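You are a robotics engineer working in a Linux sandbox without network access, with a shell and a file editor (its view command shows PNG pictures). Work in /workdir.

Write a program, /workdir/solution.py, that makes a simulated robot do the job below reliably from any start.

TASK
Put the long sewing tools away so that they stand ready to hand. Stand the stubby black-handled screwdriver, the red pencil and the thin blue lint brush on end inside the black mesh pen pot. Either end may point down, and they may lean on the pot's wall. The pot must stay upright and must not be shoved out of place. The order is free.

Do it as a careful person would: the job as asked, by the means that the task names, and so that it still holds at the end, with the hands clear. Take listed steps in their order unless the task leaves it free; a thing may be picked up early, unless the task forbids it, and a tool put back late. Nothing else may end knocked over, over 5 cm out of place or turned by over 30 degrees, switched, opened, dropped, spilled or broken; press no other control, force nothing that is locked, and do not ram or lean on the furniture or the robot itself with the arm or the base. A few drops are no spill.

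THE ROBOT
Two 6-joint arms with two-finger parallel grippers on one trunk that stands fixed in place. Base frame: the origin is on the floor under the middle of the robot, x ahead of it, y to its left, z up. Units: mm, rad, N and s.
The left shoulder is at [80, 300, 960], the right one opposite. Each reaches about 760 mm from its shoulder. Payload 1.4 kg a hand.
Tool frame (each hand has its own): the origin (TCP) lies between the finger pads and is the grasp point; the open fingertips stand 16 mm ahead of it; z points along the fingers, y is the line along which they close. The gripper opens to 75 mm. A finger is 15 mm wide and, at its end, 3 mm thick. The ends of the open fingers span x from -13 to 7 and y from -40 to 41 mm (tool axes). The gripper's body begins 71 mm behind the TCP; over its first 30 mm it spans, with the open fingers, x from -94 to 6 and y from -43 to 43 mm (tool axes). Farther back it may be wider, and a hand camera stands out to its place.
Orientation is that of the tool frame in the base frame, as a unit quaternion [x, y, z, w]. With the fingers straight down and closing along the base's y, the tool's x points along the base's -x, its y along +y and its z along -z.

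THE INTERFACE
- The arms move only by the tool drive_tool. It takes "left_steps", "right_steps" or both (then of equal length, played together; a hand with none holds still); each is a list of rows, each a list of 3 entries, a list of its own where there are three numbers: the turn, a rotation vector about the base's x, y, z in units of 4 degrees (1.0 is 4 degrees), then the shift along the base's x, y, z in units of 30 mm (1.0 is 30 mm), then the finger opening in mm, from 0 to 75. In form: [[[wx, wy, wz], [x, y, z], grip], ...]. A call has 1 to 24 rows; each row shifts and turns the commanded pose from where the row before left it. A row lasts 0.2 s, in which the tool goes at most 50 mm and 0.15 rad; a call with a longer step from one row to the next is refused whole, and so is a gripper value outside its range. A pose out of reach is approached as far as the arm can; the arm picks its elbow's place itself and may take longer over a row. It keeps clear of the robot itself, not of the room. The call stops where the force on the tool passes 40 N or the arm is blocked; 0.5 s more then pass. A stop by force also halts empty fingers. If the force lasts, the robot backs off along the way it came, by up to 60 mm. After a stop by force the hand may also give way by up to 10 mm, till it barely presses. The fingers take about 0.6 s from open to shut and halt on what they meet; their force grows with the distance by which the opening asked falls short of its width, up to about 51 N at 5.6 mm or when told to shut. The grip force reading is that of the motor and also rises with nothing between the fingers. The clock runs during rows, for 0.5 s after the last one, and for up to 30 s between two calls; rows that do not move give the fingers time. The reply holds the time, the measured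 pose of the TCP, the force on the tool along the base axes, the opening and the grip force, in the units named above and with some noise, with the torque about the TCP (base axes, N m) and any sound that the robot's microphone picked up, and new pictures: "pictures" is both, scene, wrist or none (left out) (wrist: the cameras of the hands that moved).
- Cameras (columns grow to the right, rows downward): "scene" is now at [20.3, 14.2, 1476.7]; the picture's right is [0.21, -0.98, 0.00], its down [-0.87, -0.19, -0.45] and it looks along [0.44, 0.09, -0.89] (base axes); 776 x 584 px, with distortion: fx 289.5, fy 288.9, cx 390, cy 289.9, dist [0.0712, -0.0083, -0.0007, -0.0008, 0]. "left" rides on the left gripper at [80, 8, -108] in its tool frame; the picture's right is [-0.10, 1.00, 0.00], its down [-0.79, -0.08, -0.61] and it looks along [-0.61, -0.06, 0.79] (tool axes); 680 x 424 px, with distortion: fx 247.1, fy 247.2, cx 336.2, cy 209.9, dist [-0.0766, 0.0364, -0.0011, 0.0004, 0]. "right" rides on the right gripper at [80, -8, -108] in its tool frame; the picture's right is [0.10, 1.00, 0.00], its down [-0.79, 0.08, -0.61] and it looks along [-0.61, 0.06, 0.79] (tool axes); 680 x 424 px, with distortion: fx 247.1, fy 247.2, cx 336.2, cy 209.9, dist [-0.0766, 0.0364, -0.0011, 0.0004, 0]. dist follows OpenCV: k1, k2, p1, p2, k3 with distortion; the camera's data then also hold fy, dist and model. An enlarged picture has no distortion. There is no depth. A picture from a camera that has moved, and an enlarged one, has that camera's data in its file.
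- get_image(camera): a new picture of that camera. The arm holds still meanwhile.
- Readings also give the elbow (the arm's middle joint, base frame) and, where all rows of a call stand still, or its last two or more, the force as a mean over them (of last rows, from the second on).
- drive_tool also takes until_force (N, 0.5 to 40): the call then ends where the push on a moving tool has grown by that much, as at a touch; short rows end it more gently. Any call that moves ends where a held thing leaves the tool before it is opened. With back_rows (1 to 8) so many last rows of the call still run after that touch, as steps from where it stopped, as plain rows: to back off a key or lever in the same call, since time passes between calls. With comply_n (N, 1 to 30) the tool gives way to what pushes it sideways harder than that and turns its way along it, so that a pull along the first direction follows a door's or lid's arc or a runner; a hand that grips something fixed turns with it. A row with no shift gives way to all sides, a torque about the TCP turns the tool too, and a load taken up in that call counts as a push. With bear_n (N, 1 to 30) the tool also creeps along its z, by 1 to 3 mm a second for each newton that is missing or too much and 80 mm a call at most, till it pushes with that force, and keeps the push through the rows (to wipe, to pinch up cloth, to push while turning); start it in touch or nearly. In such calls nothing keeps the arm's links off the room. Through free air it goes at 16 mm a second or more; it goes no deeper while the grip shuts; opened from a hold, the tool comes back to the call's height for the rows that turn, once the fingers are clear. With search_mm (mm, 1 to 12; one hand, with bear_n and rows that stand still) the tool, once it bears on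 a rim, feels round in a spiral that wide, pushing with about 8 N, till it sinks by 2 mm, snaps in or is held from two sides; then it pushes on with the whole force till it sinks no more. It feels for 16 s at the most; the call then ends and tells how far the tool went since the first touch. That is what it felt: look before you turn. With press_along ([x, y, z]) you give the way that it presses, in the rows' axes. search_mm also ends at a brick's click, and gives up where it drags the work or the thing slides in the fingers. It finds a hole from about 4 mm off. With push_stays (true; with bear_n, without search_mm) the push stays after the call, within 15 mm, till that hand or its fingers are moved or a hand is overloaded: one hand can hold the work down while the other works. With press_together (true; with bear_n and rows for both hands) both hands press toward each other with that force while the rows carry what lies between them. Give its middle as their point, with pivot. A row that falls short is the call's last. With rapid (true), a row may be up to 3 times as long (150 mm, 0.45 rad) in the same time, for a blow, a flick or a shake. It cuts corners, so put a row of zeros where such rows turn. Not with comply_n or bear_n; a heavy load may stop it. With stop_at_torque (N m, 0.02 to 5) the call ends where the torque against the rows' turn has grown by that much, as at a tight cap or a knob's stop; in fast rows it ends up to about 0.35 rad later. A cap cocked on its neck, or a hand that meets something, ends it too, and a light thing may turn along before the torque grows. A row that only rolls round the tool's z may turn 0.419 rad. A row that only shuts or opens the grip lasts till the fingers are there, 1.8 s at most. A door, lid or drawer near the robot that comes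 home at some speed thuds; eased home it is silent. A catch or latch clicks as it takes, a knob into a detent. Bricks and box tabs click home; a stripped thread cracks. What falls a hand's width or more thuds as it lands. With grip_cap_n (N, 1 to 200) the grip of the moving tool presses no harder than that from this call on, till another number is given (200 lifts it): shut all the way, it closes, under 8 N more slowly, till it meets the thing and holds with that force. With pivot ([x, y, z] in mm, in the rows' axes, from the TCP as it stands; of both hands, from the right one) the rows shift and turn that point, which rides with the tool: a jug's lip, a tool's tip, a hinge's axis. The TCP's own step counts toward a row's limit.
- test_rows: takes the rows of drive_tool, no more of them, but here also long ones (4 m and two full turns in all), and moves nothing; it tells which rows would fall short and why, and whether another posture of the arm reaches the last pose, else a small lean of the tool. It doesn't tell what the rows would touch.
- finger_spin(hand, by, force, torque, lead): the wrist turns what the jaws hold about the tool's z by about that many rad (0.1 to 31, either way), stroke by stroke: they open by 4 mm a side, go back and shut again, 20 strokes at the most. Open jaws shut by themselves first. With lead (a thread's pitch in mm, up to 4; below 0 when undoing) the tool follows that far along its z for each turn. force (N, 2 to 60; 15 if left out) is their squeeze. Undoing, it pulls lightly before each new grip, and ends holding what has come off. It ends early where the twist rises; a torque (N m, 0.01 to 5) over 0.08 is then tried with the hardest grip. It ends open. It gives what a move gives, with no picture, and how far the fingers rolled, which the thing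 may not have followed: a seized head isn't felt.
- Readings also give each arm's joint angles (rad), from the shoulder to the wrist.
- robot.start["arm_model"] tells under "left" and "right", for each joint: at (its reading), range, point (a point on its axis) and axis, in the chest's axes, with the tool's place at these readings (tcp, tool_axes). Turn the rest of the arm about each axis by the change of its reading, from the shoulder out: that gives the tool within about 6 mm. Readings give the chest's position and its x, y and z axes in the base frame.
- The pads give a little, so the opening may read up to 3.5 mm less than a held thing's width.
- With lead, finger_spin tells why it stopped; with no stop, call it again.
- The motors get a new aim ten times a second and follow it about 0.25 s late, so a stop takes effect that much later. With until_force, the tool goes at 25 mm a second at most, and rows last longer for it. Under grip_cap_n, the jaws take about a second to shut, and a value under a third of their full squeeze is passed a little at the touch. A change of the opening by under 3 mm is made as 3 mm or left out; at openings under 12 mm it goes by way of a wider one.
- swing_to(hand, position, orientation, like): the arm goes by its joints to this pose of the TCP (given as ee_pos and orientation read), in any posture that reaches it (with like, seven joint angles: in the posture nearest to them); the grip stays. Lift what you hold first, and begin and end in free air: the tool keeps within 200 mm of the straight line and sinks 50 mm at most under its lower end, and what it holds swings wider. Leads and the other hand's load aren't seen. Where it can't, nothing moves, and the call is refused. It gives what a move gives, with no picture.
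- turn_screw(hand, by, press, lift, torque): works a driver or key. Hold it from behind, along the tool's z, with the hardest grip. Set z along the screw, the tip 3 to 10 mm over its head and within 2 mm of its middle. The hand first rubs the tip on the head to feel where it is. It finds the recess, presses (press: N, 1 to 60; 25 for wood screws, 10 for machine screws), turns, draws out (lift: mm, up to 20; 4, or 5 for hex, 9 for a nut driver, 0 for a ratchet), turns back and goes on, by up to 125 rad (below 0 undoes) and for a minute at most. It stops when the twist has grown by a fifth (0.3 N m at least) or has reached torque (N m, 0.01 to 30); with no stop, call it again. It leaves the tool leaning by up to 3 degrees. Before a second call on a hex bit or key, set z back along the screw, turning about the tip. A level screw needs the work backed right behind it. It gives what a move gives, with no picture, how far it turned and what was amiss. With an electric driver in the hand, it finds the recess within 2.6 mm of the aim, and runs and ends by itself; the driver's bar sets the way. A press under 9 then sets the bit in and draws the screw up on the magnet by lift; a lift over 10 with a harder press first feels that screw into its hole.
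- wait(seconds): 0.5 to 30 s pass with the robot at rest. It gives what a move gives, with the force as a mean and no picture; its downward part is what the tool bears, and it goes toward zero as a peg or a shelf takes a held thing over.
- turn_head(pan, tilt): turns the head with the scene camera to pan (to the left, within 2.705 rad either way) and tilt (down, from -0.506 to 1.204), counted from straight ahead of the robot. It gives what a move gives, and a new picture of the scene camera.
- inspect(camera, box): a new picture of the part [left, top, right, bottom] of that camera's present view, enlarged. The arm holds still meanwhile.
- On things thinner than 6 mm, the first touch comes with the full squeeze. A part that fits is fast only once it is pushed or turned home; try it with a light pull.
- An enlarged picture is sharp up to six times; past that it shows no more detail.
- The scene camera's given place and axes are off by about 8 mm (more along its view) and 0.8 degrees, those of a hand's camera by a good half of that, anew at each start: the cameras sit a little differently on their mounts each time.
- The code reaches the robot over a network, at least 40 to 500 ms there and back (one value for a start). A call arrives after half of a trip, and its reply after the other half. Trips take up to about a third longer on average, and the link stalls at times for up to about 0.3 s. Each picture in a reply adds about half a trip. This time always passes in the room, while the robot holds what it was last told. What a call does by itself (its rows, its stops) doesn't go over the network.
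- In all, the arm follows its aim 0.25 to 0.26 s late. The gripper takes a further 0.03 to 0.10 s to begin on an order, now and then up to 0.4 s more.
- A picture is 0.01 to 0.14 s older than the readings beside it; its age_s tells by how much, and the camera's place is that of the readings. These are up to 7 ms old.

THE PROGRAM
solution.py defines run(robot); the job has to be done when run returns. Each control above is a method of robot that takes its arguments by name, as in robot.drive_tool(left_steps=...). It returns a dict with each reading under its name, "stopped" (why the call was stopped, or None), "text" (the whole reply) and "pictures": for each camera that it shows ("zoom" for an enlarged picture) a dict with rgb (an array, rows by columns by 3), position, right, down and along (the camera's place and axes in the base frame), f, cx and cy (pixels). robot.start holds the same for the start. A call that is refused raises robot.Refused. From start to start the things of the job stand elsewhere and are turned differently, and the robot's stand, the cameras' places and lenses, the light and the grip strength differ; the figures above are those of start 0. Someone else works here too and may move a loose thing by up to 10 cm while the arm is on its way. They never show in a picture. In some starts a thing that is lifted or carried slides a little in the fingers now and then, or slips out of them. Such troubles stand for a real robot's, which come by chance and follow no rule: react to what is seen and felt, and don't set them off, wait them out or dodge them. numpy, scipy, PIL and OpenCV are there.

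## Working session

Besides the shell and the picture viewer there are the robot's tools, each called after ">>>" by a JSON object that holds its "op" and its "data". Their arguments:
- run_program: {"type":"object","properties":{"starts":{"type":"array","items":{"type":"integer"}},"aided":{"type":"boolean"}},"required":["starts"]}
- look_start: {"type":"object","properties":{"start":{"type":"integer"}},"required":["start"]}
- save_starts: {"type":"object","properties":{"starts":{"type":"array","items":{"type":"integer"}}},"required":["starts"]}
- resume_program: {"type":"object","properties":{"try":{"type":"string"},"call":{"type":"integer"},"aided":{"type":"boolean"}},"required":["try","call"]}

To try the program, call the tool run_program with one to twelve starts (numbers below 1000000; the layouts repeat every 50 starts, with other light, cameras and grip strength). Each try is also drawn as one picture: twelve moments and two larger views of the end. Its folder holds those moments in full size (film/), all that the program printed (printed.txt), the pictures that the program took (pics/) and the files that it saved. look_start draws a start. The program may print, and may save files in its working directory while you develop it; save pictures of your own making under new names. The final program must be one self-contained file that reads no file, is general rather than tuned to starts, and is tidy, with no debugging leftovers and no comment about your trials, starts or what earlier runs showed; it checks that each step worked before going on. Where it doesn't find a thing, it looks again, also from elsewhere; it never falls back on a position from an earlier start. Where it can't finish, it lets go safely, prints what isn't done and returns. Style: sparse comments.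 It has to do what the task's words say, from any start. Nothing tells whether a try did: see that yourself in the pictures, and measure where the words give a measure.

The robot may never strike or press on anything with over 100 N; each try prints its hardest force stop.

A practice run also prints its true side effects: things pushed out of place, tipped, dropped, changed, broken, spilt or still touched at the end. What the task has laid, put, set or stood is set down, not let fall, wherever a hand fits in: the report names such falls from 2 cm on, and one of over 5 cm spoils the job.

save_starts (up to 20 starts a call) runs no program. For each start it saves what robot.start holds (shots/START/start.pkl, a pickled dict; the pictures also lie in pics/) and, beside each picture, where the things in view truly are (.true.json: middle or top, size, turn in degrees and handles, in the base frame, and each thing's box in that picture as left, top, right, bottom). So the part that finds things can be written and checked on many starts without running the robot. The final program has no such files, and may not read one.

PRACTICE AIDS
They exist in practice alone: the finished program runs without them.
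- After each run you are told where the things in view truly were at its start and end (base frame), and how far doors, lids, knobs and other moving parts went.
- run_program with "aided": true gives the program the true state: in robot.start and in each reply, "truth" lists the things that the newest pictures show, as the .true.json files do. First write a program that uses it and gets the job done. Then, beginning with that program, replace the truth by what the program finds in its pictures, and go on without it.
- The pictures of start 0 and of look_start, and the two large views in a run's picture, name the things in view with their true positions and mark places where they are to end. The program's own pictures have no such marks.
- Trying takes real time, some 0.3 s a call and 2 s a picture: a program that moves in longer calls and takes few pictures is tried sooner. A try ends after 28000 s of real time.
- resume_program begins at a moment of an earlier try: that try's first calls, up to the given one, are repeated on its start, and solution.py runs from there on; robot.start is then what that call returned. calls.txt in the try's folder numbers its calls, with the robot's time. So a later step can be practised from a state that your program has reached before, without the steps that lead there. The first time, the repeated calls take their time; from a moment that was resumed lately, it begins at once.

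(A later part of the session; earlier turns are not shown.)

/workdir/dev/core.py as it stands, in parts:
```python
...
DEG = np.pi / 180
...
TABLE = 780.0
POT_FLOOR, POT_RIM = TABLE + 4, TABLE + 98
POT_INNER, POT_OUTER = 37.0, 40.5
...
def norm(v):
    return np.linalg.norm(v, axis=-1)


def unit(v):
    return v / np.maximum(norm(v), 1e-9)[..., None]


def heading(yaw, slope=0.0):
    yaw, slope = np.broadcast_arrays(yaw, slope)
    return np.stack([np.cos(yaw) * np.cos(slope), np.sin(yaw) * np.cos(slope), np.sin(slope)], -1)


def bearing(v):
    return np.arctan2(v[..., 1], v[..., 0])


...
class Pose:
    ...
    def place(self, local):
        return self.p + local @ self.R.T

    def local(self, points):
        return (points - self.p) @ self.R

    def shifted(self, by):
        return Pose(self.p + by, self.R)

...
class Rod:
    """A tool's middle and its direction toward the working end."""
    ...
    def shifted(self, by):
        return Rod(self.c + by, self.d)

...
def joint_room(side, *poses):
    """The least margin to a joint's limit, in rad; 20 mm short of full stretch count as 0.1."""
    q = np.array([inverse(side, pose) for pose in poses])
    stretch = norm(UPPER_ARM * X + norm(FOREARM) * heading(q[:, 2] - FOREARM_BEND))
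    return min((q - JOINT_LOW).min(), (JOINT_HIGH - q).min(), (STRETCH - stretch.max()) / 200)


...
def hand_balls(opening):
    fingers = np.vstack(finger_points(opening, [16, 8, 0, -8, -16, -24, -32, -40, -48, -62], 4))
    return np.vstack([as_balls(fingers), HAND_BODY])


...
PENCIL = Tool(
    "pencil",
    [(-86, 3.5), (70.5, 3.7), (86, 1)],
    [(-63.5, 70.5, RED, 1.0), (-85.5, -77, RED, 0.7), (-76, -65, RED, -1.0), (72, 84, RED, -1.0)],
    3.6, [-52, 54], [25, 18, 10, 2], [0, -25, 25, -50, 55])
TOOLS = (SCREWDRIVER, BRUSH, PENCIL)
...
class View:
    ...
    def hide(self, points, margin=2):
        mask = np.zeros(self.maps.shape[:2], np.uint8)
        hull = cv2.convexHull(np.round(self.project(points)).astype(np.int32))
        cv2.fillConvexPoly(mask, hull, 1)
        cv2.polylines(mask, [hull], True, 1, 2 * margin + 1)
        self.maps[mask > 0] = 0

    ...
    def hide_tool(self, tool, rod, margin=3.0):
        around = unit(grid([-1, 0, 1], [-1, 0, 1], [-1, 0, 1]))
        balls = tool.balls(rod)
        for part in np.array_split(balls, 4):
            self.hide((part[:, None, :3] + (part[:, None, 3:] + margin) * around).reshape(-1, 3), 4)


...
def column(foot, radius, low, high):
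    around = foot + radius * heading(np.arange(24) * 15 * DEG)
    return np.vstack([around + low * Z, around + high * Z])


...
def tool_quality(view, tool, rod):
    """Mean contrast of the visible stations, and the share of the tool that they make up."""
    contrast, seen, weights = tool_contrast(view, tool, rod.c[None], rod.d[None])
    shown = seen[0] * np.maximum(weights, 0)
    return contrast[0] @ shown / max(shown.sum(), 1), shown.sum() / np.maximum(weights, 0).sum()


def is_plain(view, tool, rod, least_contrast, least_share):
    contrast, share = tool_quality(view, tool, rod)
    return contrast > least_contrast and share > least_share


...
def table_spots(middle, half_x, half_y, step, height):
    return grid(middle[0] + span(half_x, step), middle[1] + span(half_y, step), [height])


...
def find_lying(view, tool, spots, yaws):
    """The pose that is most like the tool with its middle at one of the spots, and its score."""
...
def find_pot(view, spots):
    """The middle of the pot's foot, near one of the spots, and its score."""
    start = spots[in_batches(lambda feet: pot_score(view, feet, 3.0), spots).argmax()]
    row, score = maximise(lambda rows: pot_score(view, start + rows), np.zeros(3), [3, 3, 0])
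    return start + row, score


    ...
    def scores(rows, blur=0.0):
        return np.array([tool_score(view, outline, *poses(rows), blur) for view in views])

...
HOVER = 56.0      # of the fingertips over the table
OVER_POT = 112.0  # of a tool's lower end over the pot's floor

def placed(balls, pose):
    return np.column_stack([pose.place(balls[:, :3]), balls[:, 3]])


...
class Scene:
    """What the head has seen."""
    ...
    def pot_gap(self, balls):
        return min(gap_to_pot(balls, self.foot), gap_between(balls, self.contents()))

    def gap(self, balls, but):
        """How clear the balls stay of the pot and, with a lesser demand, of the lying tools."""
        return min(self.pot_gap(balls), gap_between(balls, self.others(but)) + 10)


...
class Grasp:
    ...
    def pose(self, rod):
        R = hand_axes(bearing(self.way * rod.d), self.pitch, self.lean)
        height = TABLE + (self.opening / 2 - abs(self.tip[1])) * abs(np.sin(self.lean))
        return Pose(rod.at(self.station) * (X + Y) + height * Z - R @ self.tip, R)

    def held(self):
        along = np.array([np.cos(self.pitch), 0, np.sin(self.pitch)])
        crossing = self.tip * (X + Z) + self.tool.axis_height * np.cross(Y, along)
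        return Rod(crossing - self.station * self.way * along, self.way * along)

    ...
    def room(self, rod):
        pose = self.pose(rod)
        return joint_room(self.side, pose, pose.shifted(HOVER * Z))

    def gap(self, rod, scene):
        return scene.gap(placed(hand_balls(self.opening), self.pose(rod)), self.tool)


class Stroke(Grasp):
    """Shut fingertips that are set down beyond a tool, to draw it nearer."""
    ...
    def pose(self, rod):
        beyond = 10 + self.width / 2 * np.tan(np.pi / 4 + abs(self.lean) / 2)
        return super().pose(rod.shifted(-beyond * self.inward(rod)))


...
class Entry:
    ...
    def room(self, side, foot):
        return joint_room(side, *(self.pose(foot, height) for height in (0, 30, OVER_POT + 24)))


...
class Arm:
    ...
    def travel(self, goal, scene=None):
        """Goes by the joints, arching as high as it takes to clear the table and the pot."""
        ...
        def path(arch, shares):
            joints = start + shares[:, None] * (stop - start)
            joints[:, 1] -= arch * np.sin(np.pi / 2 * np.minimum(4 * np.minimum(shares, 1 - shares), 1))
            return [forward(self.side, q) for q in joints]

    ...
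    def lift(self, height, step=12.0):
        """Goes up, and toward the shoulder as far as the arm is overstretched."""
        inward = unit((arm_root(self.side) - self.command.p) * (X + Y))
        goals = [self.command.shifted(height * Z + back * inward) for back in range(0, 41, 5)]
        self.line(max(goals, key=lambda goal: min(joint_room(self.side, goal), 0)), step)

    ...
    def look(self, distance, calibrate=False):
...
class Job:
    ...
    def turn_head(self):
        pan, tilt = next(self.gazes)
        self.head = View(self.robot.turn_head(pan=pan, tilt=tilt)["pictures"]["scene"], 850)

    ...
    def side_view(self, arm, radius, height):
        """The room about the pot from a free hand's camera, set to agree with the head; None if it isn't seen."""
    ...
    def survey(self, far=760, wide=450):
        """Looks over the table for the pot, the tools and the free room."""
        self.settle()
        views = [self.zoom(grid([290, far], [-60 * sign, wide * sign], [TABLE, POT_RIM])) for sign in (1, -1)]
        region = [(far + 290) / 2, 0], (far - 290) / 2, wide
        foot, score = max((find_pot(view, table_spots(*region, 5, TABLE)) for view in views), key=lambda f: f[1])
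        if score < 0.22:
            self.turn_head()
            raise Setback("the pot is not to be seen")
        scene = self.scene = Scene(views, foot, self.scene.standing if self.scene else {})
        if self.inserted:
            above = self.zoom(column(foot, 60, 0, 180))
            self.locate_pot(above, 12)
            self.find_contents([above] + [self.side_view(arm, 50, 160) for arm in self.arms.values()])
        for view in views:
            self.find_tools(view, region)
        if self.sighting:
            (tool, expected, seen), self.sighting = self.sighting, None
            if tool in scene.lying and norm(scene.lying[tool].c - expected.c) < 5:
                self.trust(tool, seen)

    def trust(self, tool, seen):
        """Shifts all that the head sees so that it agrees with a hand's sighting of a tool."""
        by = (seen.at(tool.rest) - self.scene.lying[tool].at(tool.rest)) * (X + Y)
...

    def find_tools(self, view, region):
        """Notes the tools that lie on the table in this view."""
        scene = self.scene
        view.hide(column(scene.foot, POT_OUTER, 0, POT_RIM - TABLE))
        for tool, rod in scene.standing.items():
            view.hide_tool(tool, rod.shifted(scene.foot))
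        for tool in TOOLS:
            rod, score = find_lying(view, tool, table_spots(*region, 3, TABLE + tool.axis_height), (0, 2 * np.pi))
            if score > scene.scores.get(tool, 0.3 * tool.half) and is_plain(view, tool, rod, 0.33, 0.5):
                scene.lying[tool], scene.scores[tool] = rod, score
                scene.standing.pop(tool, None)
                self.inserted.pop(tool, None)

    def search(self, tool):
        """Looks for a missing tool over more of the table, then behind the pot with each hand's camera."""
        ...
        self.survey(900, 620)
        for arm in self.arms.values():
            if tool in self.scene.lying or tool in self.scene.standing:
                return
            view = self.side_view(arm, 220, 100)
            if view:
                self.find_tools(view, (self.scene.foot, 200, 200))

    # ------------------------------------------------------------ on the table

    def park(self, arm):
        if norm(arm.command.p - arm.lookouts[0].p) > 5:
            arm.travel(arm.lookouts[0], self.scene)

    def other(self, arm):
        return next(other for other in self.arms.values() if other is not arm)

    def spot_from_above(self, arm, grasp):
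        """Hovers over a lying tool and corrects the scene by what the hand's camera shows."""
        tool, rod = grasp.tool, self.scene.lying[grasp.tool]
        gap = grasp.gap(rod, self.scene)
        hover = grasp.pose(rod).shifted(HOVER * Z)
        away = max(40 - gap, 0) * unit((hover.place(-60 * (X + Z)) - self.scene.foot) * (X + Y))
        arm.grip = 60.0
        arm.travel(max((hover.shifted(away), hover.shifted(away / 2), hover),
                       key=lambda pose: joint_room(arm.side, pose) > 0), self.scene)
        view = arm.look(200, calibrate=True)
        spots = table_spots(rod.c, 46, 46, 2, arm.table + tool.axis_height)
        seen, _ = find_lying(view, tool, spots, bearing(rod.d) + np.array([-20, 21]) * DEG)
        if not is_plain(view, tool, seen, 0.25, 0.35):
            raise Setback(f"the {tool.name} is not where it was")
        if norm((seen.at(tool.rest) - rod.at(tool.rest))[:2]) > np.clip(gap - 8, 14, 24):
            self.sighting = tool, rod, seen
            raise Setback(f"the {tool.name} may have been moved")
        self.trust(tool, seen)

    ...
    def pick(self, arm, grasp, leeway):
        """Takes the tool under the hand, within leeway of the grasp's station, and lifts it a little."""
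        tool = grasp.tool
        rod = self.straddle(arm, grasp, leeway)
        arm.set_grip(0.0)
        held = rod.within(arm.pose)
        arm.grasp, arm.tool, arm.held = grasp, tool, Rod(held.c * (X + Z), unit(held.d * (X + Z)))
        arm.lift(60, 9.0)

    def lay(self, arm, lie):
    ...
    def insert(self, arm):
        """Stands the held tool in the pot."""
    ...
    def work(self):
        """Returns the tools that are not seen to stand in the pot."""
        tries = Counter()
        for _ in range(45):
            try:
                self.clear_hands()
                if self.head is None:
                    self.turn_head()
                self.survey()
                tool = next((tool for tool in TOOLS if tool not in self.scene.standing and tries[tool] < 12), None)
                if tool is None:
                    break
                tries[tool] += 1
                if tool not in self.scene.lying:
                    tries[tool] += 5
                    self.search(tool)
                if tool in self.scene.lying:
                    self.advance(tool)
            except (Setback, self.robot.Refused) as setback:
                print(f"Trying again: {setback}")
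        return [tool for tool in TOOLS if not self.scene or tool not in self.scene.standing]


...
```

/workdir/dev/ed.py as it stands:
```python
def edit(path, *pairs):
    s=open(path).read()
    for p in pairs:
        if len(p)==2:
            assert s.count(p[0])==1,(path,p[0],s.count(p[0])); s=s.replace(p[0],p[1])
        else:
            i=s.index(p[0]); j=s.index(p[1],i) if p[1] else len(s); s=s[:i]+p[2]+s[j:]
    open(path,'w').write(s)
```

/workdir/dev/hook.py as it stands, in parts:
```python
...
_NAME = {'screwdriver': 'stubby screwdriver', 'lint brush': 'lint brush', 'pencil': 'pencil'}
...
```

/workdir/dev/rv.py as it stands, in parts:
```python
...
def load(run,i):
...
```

View /workdir/runs/017_start27/film.png

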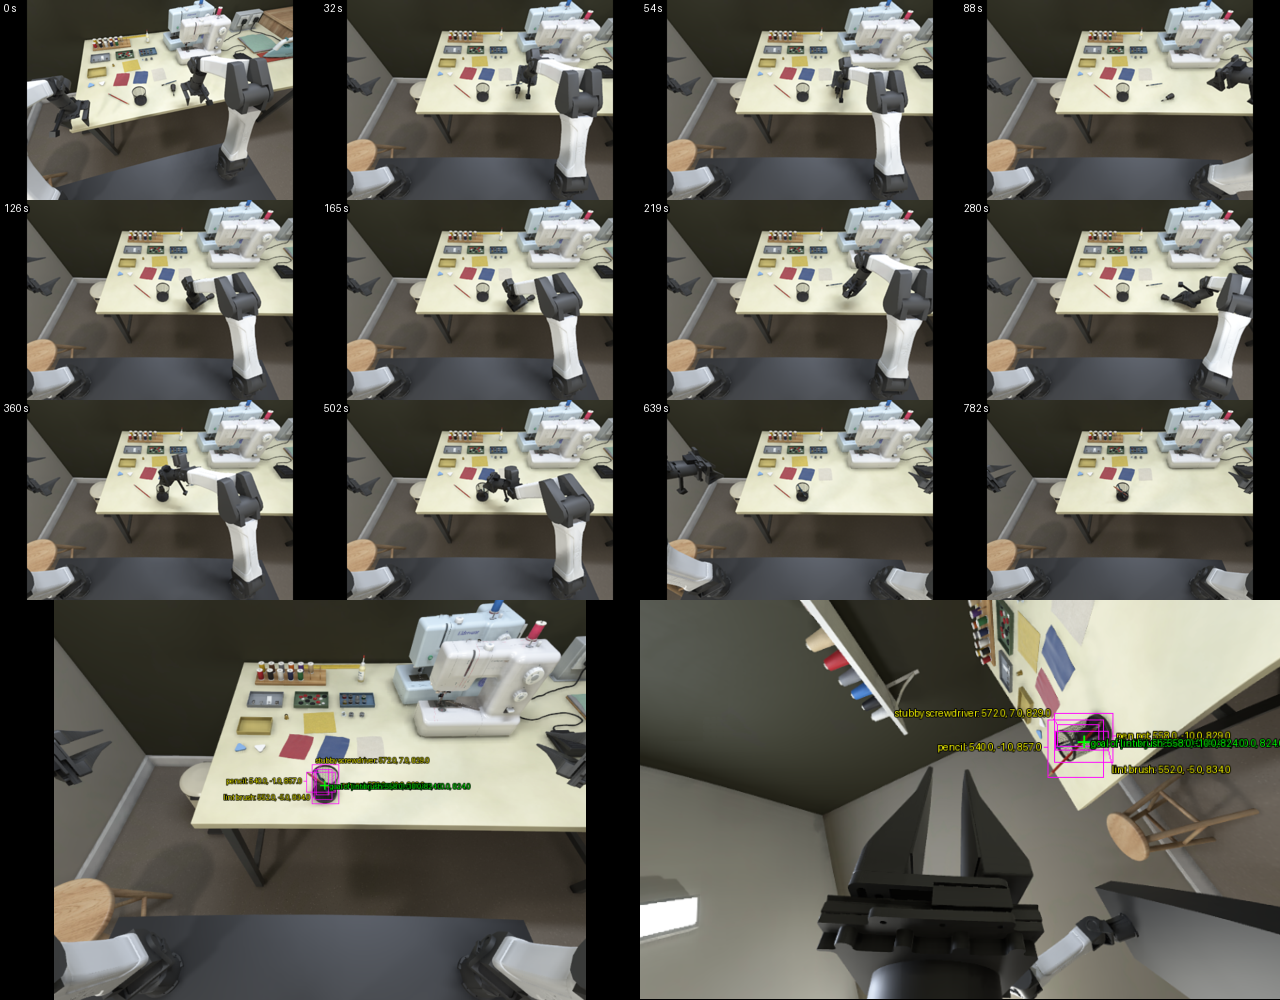

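```bash
cd /workdir && cat dev/calls.py dev/rv.py dev/tile.py; python3 - <<'EOF'
import pickle
L=pickle.load(open('runs/017_start27/log.pkl','rb'))['calls']
for n,name,k,r in L:
    if n in (79,80,100,101,102,158,159,160,183,184,185): print(n,name,len(k.get('right_steps',[])),r['t'],r['right_ee_pos'],r['right_width'],r['right_grasp_force'],r['right_ft_force'],r['right_joint angles'][2],'|',[l for l in r['text'].split('\n') if ':' not in l[:22] or 'sound' in l][:3])
print(L[80][3]['text'][:1500])
EOF
python3 dev/tile.py 3 520 runs/017_start27/v{69,77,85,93,101,21}.jpg
```

```text
import pickle,sys,numpy as np
np.set_printoptions(precision=2,suppress=True,linewidth=200)
L=pickle.load(open(f'/workdir/runs/{sys.argv[1]}/log.pkl','rb'))['calls'];a,b=int(sys.argv[2]),int(sys.argv[3])
for n,name,k,r in L:
    if a<=n<=b:
        s=[x for x in('left','right') if x+'_steps' in k]
        if not s: print(n,name,k);continue
        s=s[0];rows=k[s+'_steps']
        print(n,s[0],len(rows),'d',np.round(np.sum([x[1] for x in rows],0)*30,1),'r',np.round(np.sum([x[0] for x in rows],0)*4,1),'t',r['t'],'p',r[s+'_ee_pos'],'F',r[s+'_ft_force'],'w',r[s+'_width'],'q',r[s+'_joint angles'],'STOP' if r['stopped'] else '')
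import pickle,sys,os
src=open('/workdir/dev/core.py').read()+'\n'+open('/workdir/dev/hook.py').read()
exec(src)
from tile import tile
_C={}
def load(run,i):
    if run not in _C: _C[run]=pickle.load(open(f'/workdir/runs/{run}/log.pkl','rb'))
    L=_C[run];d=L['views'][i];pic={**d['pic'],'rgb':cv2.imdecode(d['pic']['rgb'],1)}
    _S['truth']=d['truth'];v=View(pic,d['distance']);v.camera=Pose(*d['camera']);v.id=i
    name,k=[(c[1],c[2]) for c in L['calls'] if c[0]==d['n']][0]
    if name=='get_image':
        s=k['camera'];r=[c[3] for c in L['calls'] if c[0]<=d['n'] and s+'_ee_pos' in c[3]][-1]
        v.hand=Pose(np.array(r[s+'_ee_pos']),Rotation.from_quat(r[s+'_orientation']).as_matrix());v.opening=r[s+'_width'];v.hide_hand(v.hand,v.opening)
    return v
def show(cols,w,crop=None):
    print('\n'.join(t[:200] for t in _T));tile([v.im for v in _V if not getattr(v,'skip',0)],cols,w,labels=[str(v.id) for v in _V if not getattr(v,'skip',0)])
import sys,cv2,numpy as np,os
def tile(files,cols,w,out='dev/t.png',labels=None):
    ims=[]
    for i,f in enumerate(files):
        im=cv2.imread(f) if isinstance(f,str) else f
        s=w/im.shape[1];im=cv2.resize(im,None,fx=s,fy=s,interpolation=cv2.INTER_AREA if s<1 else cv2.INTER_CUBIC)
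        lab=labels[i] if labels else (os.path.basename(f)[:-4] if isinstance(f,str) else str(i))
        cv2.putText(im,lab,(4,16),0,0.5,(0,0,255),1,cv2.LINE_AA);ims.append(im)
    rows=[]
    for r in range(0,len(ims),cols):
        g=ims[r:r+cols];h=max(i.shape[0] for i in g)
        row=np.zeros((h,w*cols,3),np.uint8)
        for k,i in enumerate(g): row[:i.shape[0],k*w:k*w+i.shape[1]]=i[:,:w]
        rows.append(row)
    cv2.imwrite(out,np.vstack(rows))
if __name__=='__main__':
    tile(sys.argv[3:],int(sys.argv[1]),int(sys.argv[2]))
79 drive_tool 2 133.6 [525.5, -269.9, 795.8] 5.6 24.8 [-2.9, 0.6, 4.3] 0.0 | ["right joints allow a turn about the tool's z of: [4.014, -0.175]"]
80 drive_tool 7 136.0 [518.1, -270.8, 830.1] 0.0 43.5 [-0.3, 0.6, 0.4] 0.0 | ["right joints allow a turn about the tool's z of: [4.014, -0.175]", 'stopped in row 7 (right hand): the held thing left the tool; the commanded pose is now the measured one']
100 drive_tool 2 170.9 [513.5, -273.6, 795.9] 5.6 24.4 [-4.2, -0.6, 4.5] 0.0 | ["right joints allow a turn about the tool's z of: [4.014, -0.175]"]
101 drive_tool 7 173.0 [506.6, -272.9, 832.1] 5.6 24.2 [3.2, 1.1, -3.8] 0.0 | ["right joints allow a turn about the tool's z of: [4.014, -0.175]"]
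102 drive_tool 20 175.6 [527.2, -238.3, 892.6] 0.0 43.8 [0.4, 0.1, -0.5] 0.0 | ["right joints allow a turn about the tool's z of: [3.665, -0.524]", 'stopped in row 6 (right hand): the held thing left the tool; the commanded pose is now the measured one']
158 drive_tool 2 279.9 [524.6, -334.9, 794.0] 5.6 23.7 [-3.6, -1.5, 6.8] 0.0 | ["right joints allow a turn about the tool's z of: [0.349, -3.665]"]
159 drive_tool 7 282.0 [520.7, -335.9, 825.4] 5.6 23.3 [3.9, -1.1, -4.1] 0.0 | ["right joints allow a turn about the tool's z of: [0.349, -3.665]"]
160 drive_tool 24 284.9 [525.9, -268.9, 872.7] 0.0 43.6 [-1.2, -0.7, -0.9] 0.0 | ["right joints allow a turn about the tool's z of: [0.873, -3.142]", 'stopped in row 9 (right hand): the held thing left the tool; the commanded pose is now the measured one']
183 drive_tool 2 327.0 [514.1, -329.2, 795.4] 5.6 22.3 [-0.2, -1.4, 3.1] 0.0 | ["right joints allow a turn about the tool's z of: [0.698, -3.491]"]
184 drive_tool 7 329.1 [508.2, -326.5, 832.4] 5.6 22.2 [-1.2, 0.2, -3.4] 0.0 | ["right joints allow a turn about the tool's z of: [0.698, -3.491]"]
185 drive_tool 24 335.0 [515.6, -132.8, 965.4] 5.6 22.3 [4.2, 0.6, -1.0] 0.0 | ["right joints allow a turn about the tool's z of: [2.443, -1.745]"]
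t: 136.0
left_ee_pos: [416.3, 415.1, 1131.6]
left_orientation: [0.582, 0.521, 0.147, 0.607]
left_ft_force: [0.2, -0.5, -0.2]
left_torque: [0.05, -0.02, 0.03]
left_width: 75.0
left_grasp_force: 0.1
left_joint angles: [-0.7, -0.23, 0.0, 1.963, 0.545, 0.347, -1.756]
left_elbow: [29.0, 274.0, 1216.9]
right_ee_pos: [518.1, -270.8, 830.1]
right_orientation: [0.837, -0.487, 0.208, 0.136]
right_ft_force: [-0.3, 0.6, 0.4]
right_torque: [0.0, 0.0, 0.01]
right_width: 0.0
right_grasp_force: 43.5
right_joint angles: [0.321, 0.747, 0.0, 1.581, 0.733, 2.066, -1.787]
right_elbow: [249.1, -236.9, 1153.9]
right joints allow a turn about the tool's z of: [4.014, -0.175]
chest position: [0.0, -0.1, 960.1]
chest axes: [[1.0, 0.0, 0.0], [0.0, 1.0, 0.0], [0.0, 0.0, 1.0]]
head pan, tilt: [-0.002, 0.951]
stopped in row 7 (right hand): the held thing left the tool; the commanded pose is now the measured one
```

View /workdir/dev/t.png

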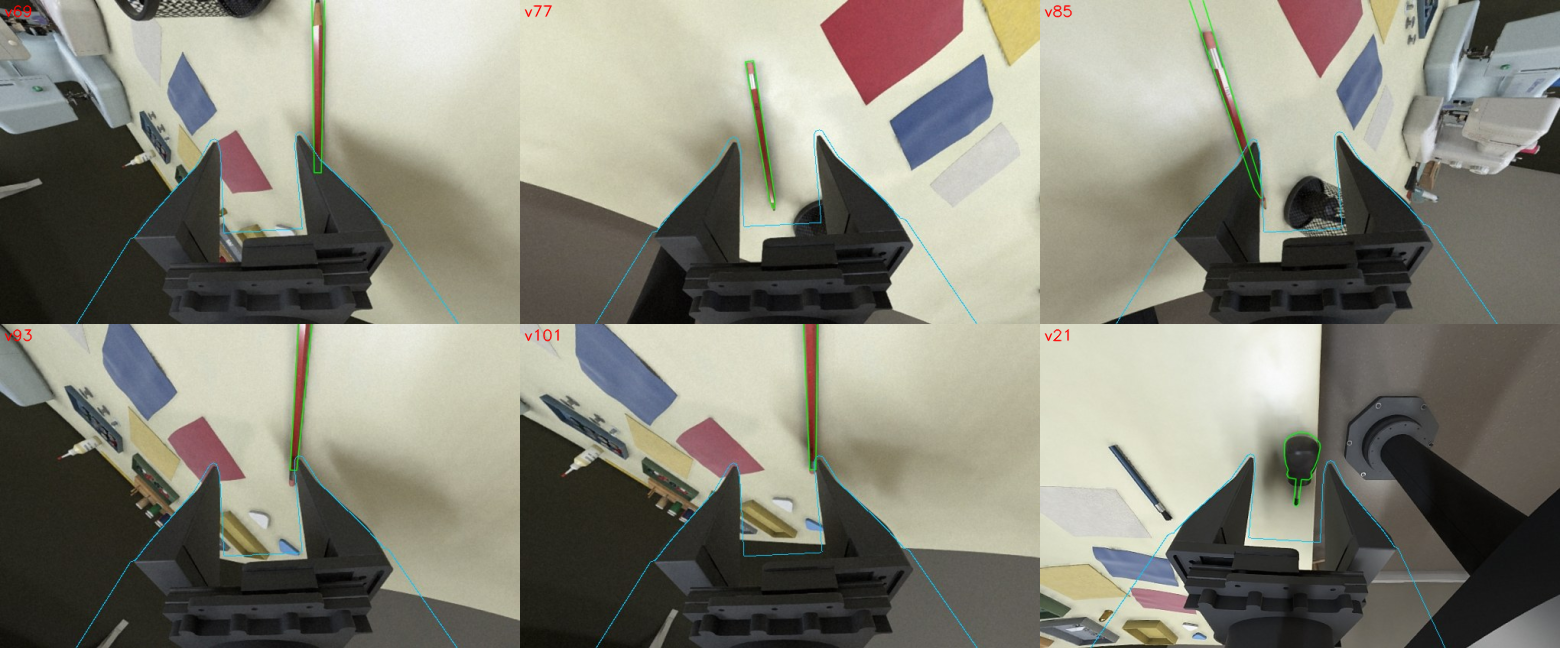

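```bash
cd /workdir && for r in runs/*/; do if [ -f $r/trace.txt ]; then n=$(grep -c "left the tool" $r/trace.txt); [ $n -gt 0 ] && echo "== $r" && grep -E "left the tool|POT GRASP|SHIFT|grip 0|picked" $r/trace.txt | cut -c1-110 | grep -B3 "left the tool" | grep -E "GRASP|SHIFT|left the" | cut -c1-80; fi; done 2>/dev/null | head -90
```

```text
== runs/007_start22/
[5] POT GRASP screwdriver right s-32 w1 p25 l0 room 0.15 gap 136.19
[25] STOPPED stopped in row 7 (right hand): the held thing left the tool; the co
[124] SHIFT lint brush right s5 w-1 p-6 l0 (array([ 480. , -200. ,  783.6]), -45
[131] POT GRASP pencil left s54 w-1 p25 l0 room 0.34 gap 251.15
[158] STOPPED stopped in row 6 (left hand): the held thing left the tool; the co
== runs/015_start7/
[1228] SHIFT pencil left s0 w-1 p6 l8 ([520.0, 280.0], 105, np.float64(0.11), 18
[1294] STOPPED stopped in row 2 (left hand): the held thing left the tool; the c
[1294] SETBACK stopped in row 2 (left hand): the held thing left the tool; the c
== runs/017_start27/
[59] POT GRASP screwdriver Grasp right s31 w-1 p28 l0 room 0.23 gap 81.89
[64] POT GRASP screwdriver Grasp right s31 w-1 p28 l0 room 0.30 gap 61.17
[80] STOPPED stopped in row 7 (right hand): the held thing left the tool; the co
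[85] POT GRASP screwdriver Grasp right s31 w-1 p28 l0 room 0.25 gap 76.42
[102] STOPPED stopped in row 6 (right hand): the held thing left the tool; the c
[141] POT GRASP screwdriver Grasp right s31 w-1 p28 l0 room 0.34 gap 147.08
[160] STOPPED stopped in row 9 (right hand): the held thing left the tool; the c
```

```bash
cd /workdir && sed -n 76,82p runs/017_start27/calls.txt | cut -c1-200; cat > dev/mk_slip.py <<'EOF'
import pickle,sys
L=pickle.load(open('runs/017_start27/log.pkl','rb'))['calls']
K={n:k for n,name,k,r in L}
cap=float(sys.argv[1])
open('solution.py','w').write(f'''
def run(robot):
    for rows in {[K[79]['right_steps'],K[80]['right_steps'],K[185]['right_steps'][:12],[[[0,0,0],[0,0,0],0]]*10]!r}:
        r=robot.drive_tool(right_steps=rows,grip_cap_n={cap})
        print(r['t'],r['right_ee_pos'],r['right_width'],r['right_grasp_force'],r['stopped'])
''')
EOF
python3 dev/mk_slip.py 200
```

```text
76 129.1 s drive_tool
77 130.0 s drive_tool
78 130.2 s get_image
79 133.6 s drive_tool
80 136.0 s drive_tool
81 137.3 s drive_tool
82 139.2 s drive_tool
```

>>> {"op": "resume_program", "data": {"try": "017_start27", "call": 78, "aided": true}}

```text
start 27: the program ran to its end; ended at 139 s after 4 calls; force stops 0; side effects: none; picture: runs/018_start27/film.png
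truly, at the start (base frame, mm): stubby screwdriver middle [583.0, -243.0, 796.0], turned 169.0 degrees; pen pot middle [555.0, -11.0, 829.0], turned 92.0 degrees; pencil middle [602.0, 130.0, 784.0], turned -133.0 degrees; lint brush middle [665.0, -235.0, 784.0], turned 100.0 degrees; marking chalk middle [774.0, 311.0, 783.0], turned -70.0 degrees; marking chalk middle [771.0, 239.0, 783.0], turned -20.0 degrees; calico swatch middle [774.0, -183.0, 780.0], its own corners [[707.0, -131.0, 781.0], [711.0, -230.0, 780.0], [840.0, -232.0, 780.0], [835.0, -134.0, 781.0]], 100% lying open; cotton swatch middle [783.0, 97.0, 780.0], its own corners [[729.0, 162.0, 780.0], [711.0, 65.0, 782.0], [836.0, 34.0, 780.0], [854.0, 131.0, 780.0]], 100% lying open
truly, at the end (base frame, mm): stubby screwdriver middle [530.0, -301.0, 796.0], turned 118.0 degrees; pen pot middle [555.0, -11.0, 829.0], turned 92.0 degrees; pencil middle [602.0, 130.0, 784.0], turned -133.0 degrees; lint brush middle [665.0, -235.0, 784.0], turned 100.0 degrees; calico swatch middle [774.0, -183.0, 780.0], its own corners [[707.0, -131.0, 781.0], [711.0, -230.0, 780.0], [840.0, -232.0, 780.0], [835.0, -134.0, 781.0]], 100% lying open; denim swatch middle [773.0, -44.0, 781.0], its own corners [[721.0, 22.0, 781.0], [700.0, -74.0, 781.0], [824.0, -107.0, 781.0], [845.0, -11.0, 781.0]], 100% lying open; cotton swatch middle [783.0, 97.0, 780.0], its own corners [[729.0, 162.0, 780.0], [711.0, 65.0, 782.0], [836.0, 34.0, 780.0], [854.0, 131.0, 780.0]], 100% lying open; bobbin middle [897.0, -450.0, 853.0], turned -90.0 degrees; front machine bobbin cover middle [896.0, -452.0, 861.0], slid to 0.0 (shut 0.0, open 32.0)
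truly, parts that move: front machine bobbin cover slides from 0 (shut) to 32 (open) mm: 0 at the start, 0 to 0 on the way, 0 at the end; front machine threader grip turns from 0 (shut) to 10 (open) degrees: -0 at the start, -0 to -0 on the way, -0 at the end; front machine needle bar slides from 0 (shut) to 32 (open) mm: 0 at the start, 0 to 0 on the way, 0 at the end; front machine needle clamp screw turns from 0 (shut) to 180 (open) degrees: 0 at the start, 0 to 0 on the way, 0 at the end; front machine presser foot slides from 0 (shut) to 9 (open) mm: -0 at the start, -0 to -0 on the way, -0 at the end; front machine presser foot lever turns from 0 (shut) to 62 (open) degrees: -0 at the start, -0 to -0 on the way, -0 at the end; tweezers leg turns from 0 (shut) to 3 (open) degrees: -0 at the start, -0 to -0 on the way, -0 at the end
132.0 [525.3, -269.5, 796.0] 5.3 57.0 None
134.4 [518.1, -270.7, 828.3] 0.0 39.6 stopped in row 7 (right hand): the held thing left the tool; the commanded pose is now the measured one
136.1 [521.4, -237.7, 845.2] 0.0 39.1 None
138.8 [521.3, -237.6, 845.2] 0.0 39.6 None
```

```bash
cd /workdir && cat > dev/t21.py <<'EOF'
import sys;sys.path.insert(0,'dev')
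from rv import *
import rv
fl=None
for run in sys.argv[1:]:
    L=pickle.load(open(f'runs/{run}/log.pkl','rb'));seen=set()
    for i,d in enumerate(L['views']):
        k=[c for c in L['calls'] if c[0]==d['n']][0]
        if k[1]!='inspect' or k[2]['camera']!='scene' or k[2]['box'][2]-k[2]['box'][0]<235: continue
        key=str([np.round(np.array(d['truth'][n]['centre'])/30) for n in rv._NAME.values()])+str(k[2]['box'][0]//40)
        if key in seen: continue
        seen.add(key);v=load(run,i);T=d['truth']
        foot,s=find_pot(v,table_spots(np.array(T['pen pot']['centre']),30,30,4,TABLE))
        if s>.22: v.hide(column(foot,POT_OUTER,0,98))
        o=[]
        for tool in TOOLS[::-1]:
            rod,score=find_lying(v,tool,table_spots([525,0],235,450,3,TABLE+tool.axis_height),(0,2*np.pi));c,sh=tool_quality(v,tool,rod)
            t=np.array(T[rv._NAME[tool.name]]['centre']);ok=norm((rod.c-t)[:2])<35 and t[2]<805
            o.append(f"{'TRUE ' if ok else 'pot  ' if norm((rod.c-foot)[:2])<120 else 'false'} {score/tool.half:5.2f} c{c:.2f} s{sh:.1f}")
            if score>.3*tool.half and c>.33 and sh>.5: v.hide_tool(tool,rod)
        print(run,i,' | '.join(o),flush=True)
EOF
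(python3 dev/t21.py 014_start2 015_start5 017_start0 > /tmp/a.txt & python3 dev/t21.py 016_start7 017_start27 014_start0 > /tmp/b.txt; wait; cat /tmp/a.txt /tmp/b.txt > /tmp/c.txt; wc -l /tmp/c.txt; python3 - <<'EOF'
import re,collections
D=collections.defaultdict(list)
for l in open('/tmp/c.txt'):
    p=l.split(' ',2);
    for t,x in zip(('pencil','brush','sd'),p[2].split('|')):
        k,s,c,sh=x.split();D[t,k].append((float(s),c,sh,p[0][4:],p[1]))
for k in sorted(D):
    v=sorted(D[k],reverse=k[1]!='TRUE');print(k,len(v),*[' '.join(map(str,x))+';' for x in v[:7]])
EOF
)
```

```text
94 /tmp/c.txt
('brush', 'TRUE') 47 0.66 c0.85 s0.6 start0 30; 0.72 c0.57 s1.0 start5 14; 0.74 c0.59 s1.0 start5 7; 0.75 c0.59 s1.0 start5 26; 0.8 c0.62 s1.0 start5 4; 0.95 c0.86 s0.8 start0 18; 0.97 c0.82 s0.8 start0 28;
('brush', 'false') 40 0.07 c0.35 s0.2 start7 128; 0.03 c0.22 s0.3 start2 59; 0.03 c0.00 s0.1 start5 3; 0.01 c0.16 s0.5 start7 49; 0.01 c0.16 s0.4 start7 84; 0.01 c0.16 s0.4 start7 62; 0.01 c0.16 s0.4 start7 40;
('brush', 'pot') 7 0.08 c-0.02 s0.1 start0 80; 0.08 c-0.02 s0.1 start0 64; 0.07 c-0.02 s0.1 start0 56; 0.01 c0.03 s0.3 start0 79; 0.0 c0.00 s0.0 start27 63; 0.0 c0.00 s0.0 start27 23; 0.0 c0.00 s0.0 start2 60;
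('pencil', 'TRUE') 49 0.14 c0.63 s0.2 start27 47; 0.18 c0.56 s0.3 start27 39; 0.22 c0.58 s0.4 start27 28; 0.28 c0.74 s0.4 start27 24; 0.3 c0.74 s0.4 start27 20; 1.01 c0.92 s1.0 start2 59; 1.02 c0.88 s1.0 start27 19;
('pencil', 'false') 35 0.06 c0.32 s0.3 start0 8; 0.06 c0.31 s0.4 start0 4; 0.06 c0.31 s0.3 start0 40; 0.06 c0.30 s0.4 start0 4; 0.06 c0.30 s0.3 start0 8; 0.06 c0.30 s0.3 start0 64; 0.05 c0.31 s0.3 start0 39;
('pencil', 'pot') 10 0.23 c0.53 s0.5 start0 79; 0.22 c0.51 s0.5 start0 80; 0.09 c0.32 s0.4 start27 63; 0.08 c0.32 s0.4 start27 9; 0.08 c0.31 s0.4 start27 4; 0.01 c0.08 s0.2 start2 42; 0.01 c0.07 s0.2 start2 24;
('sd', 'TRUE') 16 0.36 c0.57 s0.6 start2 3; 0.38 c0.41 s1.0 start5 14; 0.43 c0.45 s1.0 start27 20; 0.44 c0.47 s1.0 start7 8; 0.48 c0.48 s1.0 start27 24; 0.48 c0.49 s1.0 start27 28; 0.53 c0.62 s1.0 start27 9;
('sd', 'false') 66 0.12 c0.33 s0.5 start7 128; 0.09 c0.22 s1.0 start5 64; 0.09 c0.22 s1.0 start5 46; 0.09 c0.22 s1.0 start5 3; 0.09 c0.22 s1.0 start5 25; 0.09 c0.22 s1.0 start5 13; 0.08 c0.22 s0.8 start2 59;
('sd', 'pot') 12 0.18 c0.65 s0.3 start5 26; 0.18 c0.61 s0.3 start5 65; 0.18 c0.61 s0.3 start5 47; 0.06 c0.33 s0.2 start0 23; 0.06 c0.31 s0.3 start0 31; 0.06 c0.31 s0.3 start0 30; 0.05 c0.32 s0.2 start27 3;
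```

```bash
cd /workdir && cat > /tmp/e.py <<'EOF'
import sys; sys.path.insert(0,'dev')
from ed import edit
edit('src/c_plan.py',
("""    def held(self):
""",'''    def hover(self, rod, scene):
        """Above the grasp and clear of the pot, if possible with the tool in view between the fingers."""
        rise = HOVER + (VIEWING - self.opening) / 2 * abs(np.sin(self.lean))
        above = self.pose(rod).shifted(rise * Z)
        aside = -rise * np.tan(self.lean) * np.cross(Z, heading(bearing(self.way * rod.d)))
        away = unit((above.place(-60 * (X + Z)) - scene.foot) * (X + Y))
        poses = (above.shifted(share * aside + back * away) for share in (1, 0.5, 0) for back in (0, 10, 20, 30))
        return max(poses, key=lambda pose: (joint_room(self.side, pose) > 0,
                                            min(scene.pot_gap(placed(hand_balls(VIEWING), pose)), 40)))

    def held(self):
'''),
("OVER_POT = 112.0 ","VIEWING = 60.0    # the opening meanwhile\nOVER_POT = 112.0 "))
edit('src/e_job.py',
("        gap = grasp.gap(rod, self.scene)\n","        view = arm.look(200, cal",
"""        arm.grip = VIEWING
        arm.travel(grasp.hover(rod, self.scene), self.scene)
"""),
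("np.clip(gap - 8, 14, 24)","np.clip(grasp.gap(rod, self.scene) - 8, 14, 24)"),
("    def find_tools(self, view, region):","    # ------------------------------------------------------------ on the table",
'''    def find_tools(self, view, region, tools=TOOLS[::-1], demand=1.0):
        """Notes the tools that lie on the table in this view; what one tool explains is hidden from the next."""
        scene = self.scene
        view.hide(column(scene.foot, POT_OUTER, 0, POT_RIM - TABLE))
        for tool, rod in scene.standing.items():
            view.hide_tool(tool, rod.shifted(scene.foot))
        for tool in tools:
            rod, score = find_lying(view, tool, table_spots(*region, 3, TABLE + tool.axis_height), (0, 2 * np.pi))
            if score > 0.28 * tool.half * demand ** 2 and is_plain(view, tool, rod, 0.33 * demand, 0.5 * demand):
                view.hide_tool(tool, rod)
                if score > scene.scores.get(tool, 0):
                    scene.lying[tool], scene.scores[tool] = rod, score
                    scene.standing.pop(tool, None)

    def search(self, tool):
        """Looks for a missing tool over more of the table, from each hand's side, and last for a faint likeness."""
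        self.turn_head()
        region = self.survey(860, 560)
        views = self.scene.views
        for arm in self.arms.values():
            if tool in self.scene.lying or tool in self.scene.standing:
                return
            view = self.side_view(arm, 260, 100)
            if view:
                self.find_tools(view, region, [tool])
                views = views + [view]
        if tool not in self.scene.lying:
            for view in views:
                self.find_tools(view, region, [tool], 0.6)

'''),
("""                self.trust(tool, seen)

    def trust""","""                self.trust(tool, seen)
        return region

    def trust"""),
('"""Looks over the table for the pot, the tools and the free room."""','"""Looks over the table for the pot, the tools and the free room; returns the region searched."""'),
("""        arm.lift(60, 9.0)
""","""        self.inserted.pop(tool, None)
        arm.lift(60, 9.0)
"""),
("""                tries[tool] += 1
                if tool not in self.scene.lying:
                    tries[tool] += 5
                    self.search(tool)
""","""                tries[tool] += 1
                if tool not in self.scene.lying:
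                    self.search(tool)
                    tries[tool] += 4 * (tool not in self.scene.lying)
"""))
EOF
python3 /tmp/e.py && python3 dev/build.py dev/hook.py && cat > /tmp/t.py <<'EOF'
import sys;sys.path.insert(0,'dev')
from core import *
sc=Scene([],np.array([400,-100,780.]),{})
rod=Rod(np.array([640,200,783.6]),heading(80*DEG))
for way in(1,-1):
  for lean in (-40,40):
    g=Stroke('left',PENCIL,0,way,0.1,lean*DEG);print(way,lean,round(g.room(rod),2),g.pose(rod).local(rod.c).round(),g.hover(rod,sc).local(rod.c).round())
EOF
python3 /tmp/t.py
```

```text
1 -40 0.35 [ -0. -11.   2.] [-10. -11. 100.]
1 40 -0.59 [ -2. -16.  25.] [-12. -16. 122.]
-1 -40 -0.59 [-2. 16. 25.] [-12.  16. 122.]
-1 40 0.35 [-0. 11.  2.] [-10.  11. 100.]
```

```bash
cd /workdir && cat > /tmp/e.py <<'EOF'
import sys; sys.path.insert(0,'dev')
from ed import edit
edit('src/e_job.py',
("""        if tool not in self.scene.lying:
            for view in views:""","""        if tool not in self.scene.lying and tool not in self.inserted:
            for view in views:"""))
EOF
python3 /tmp/e.py && python3 dev/build.py dev/hook.py
```

```text
(no output)
```

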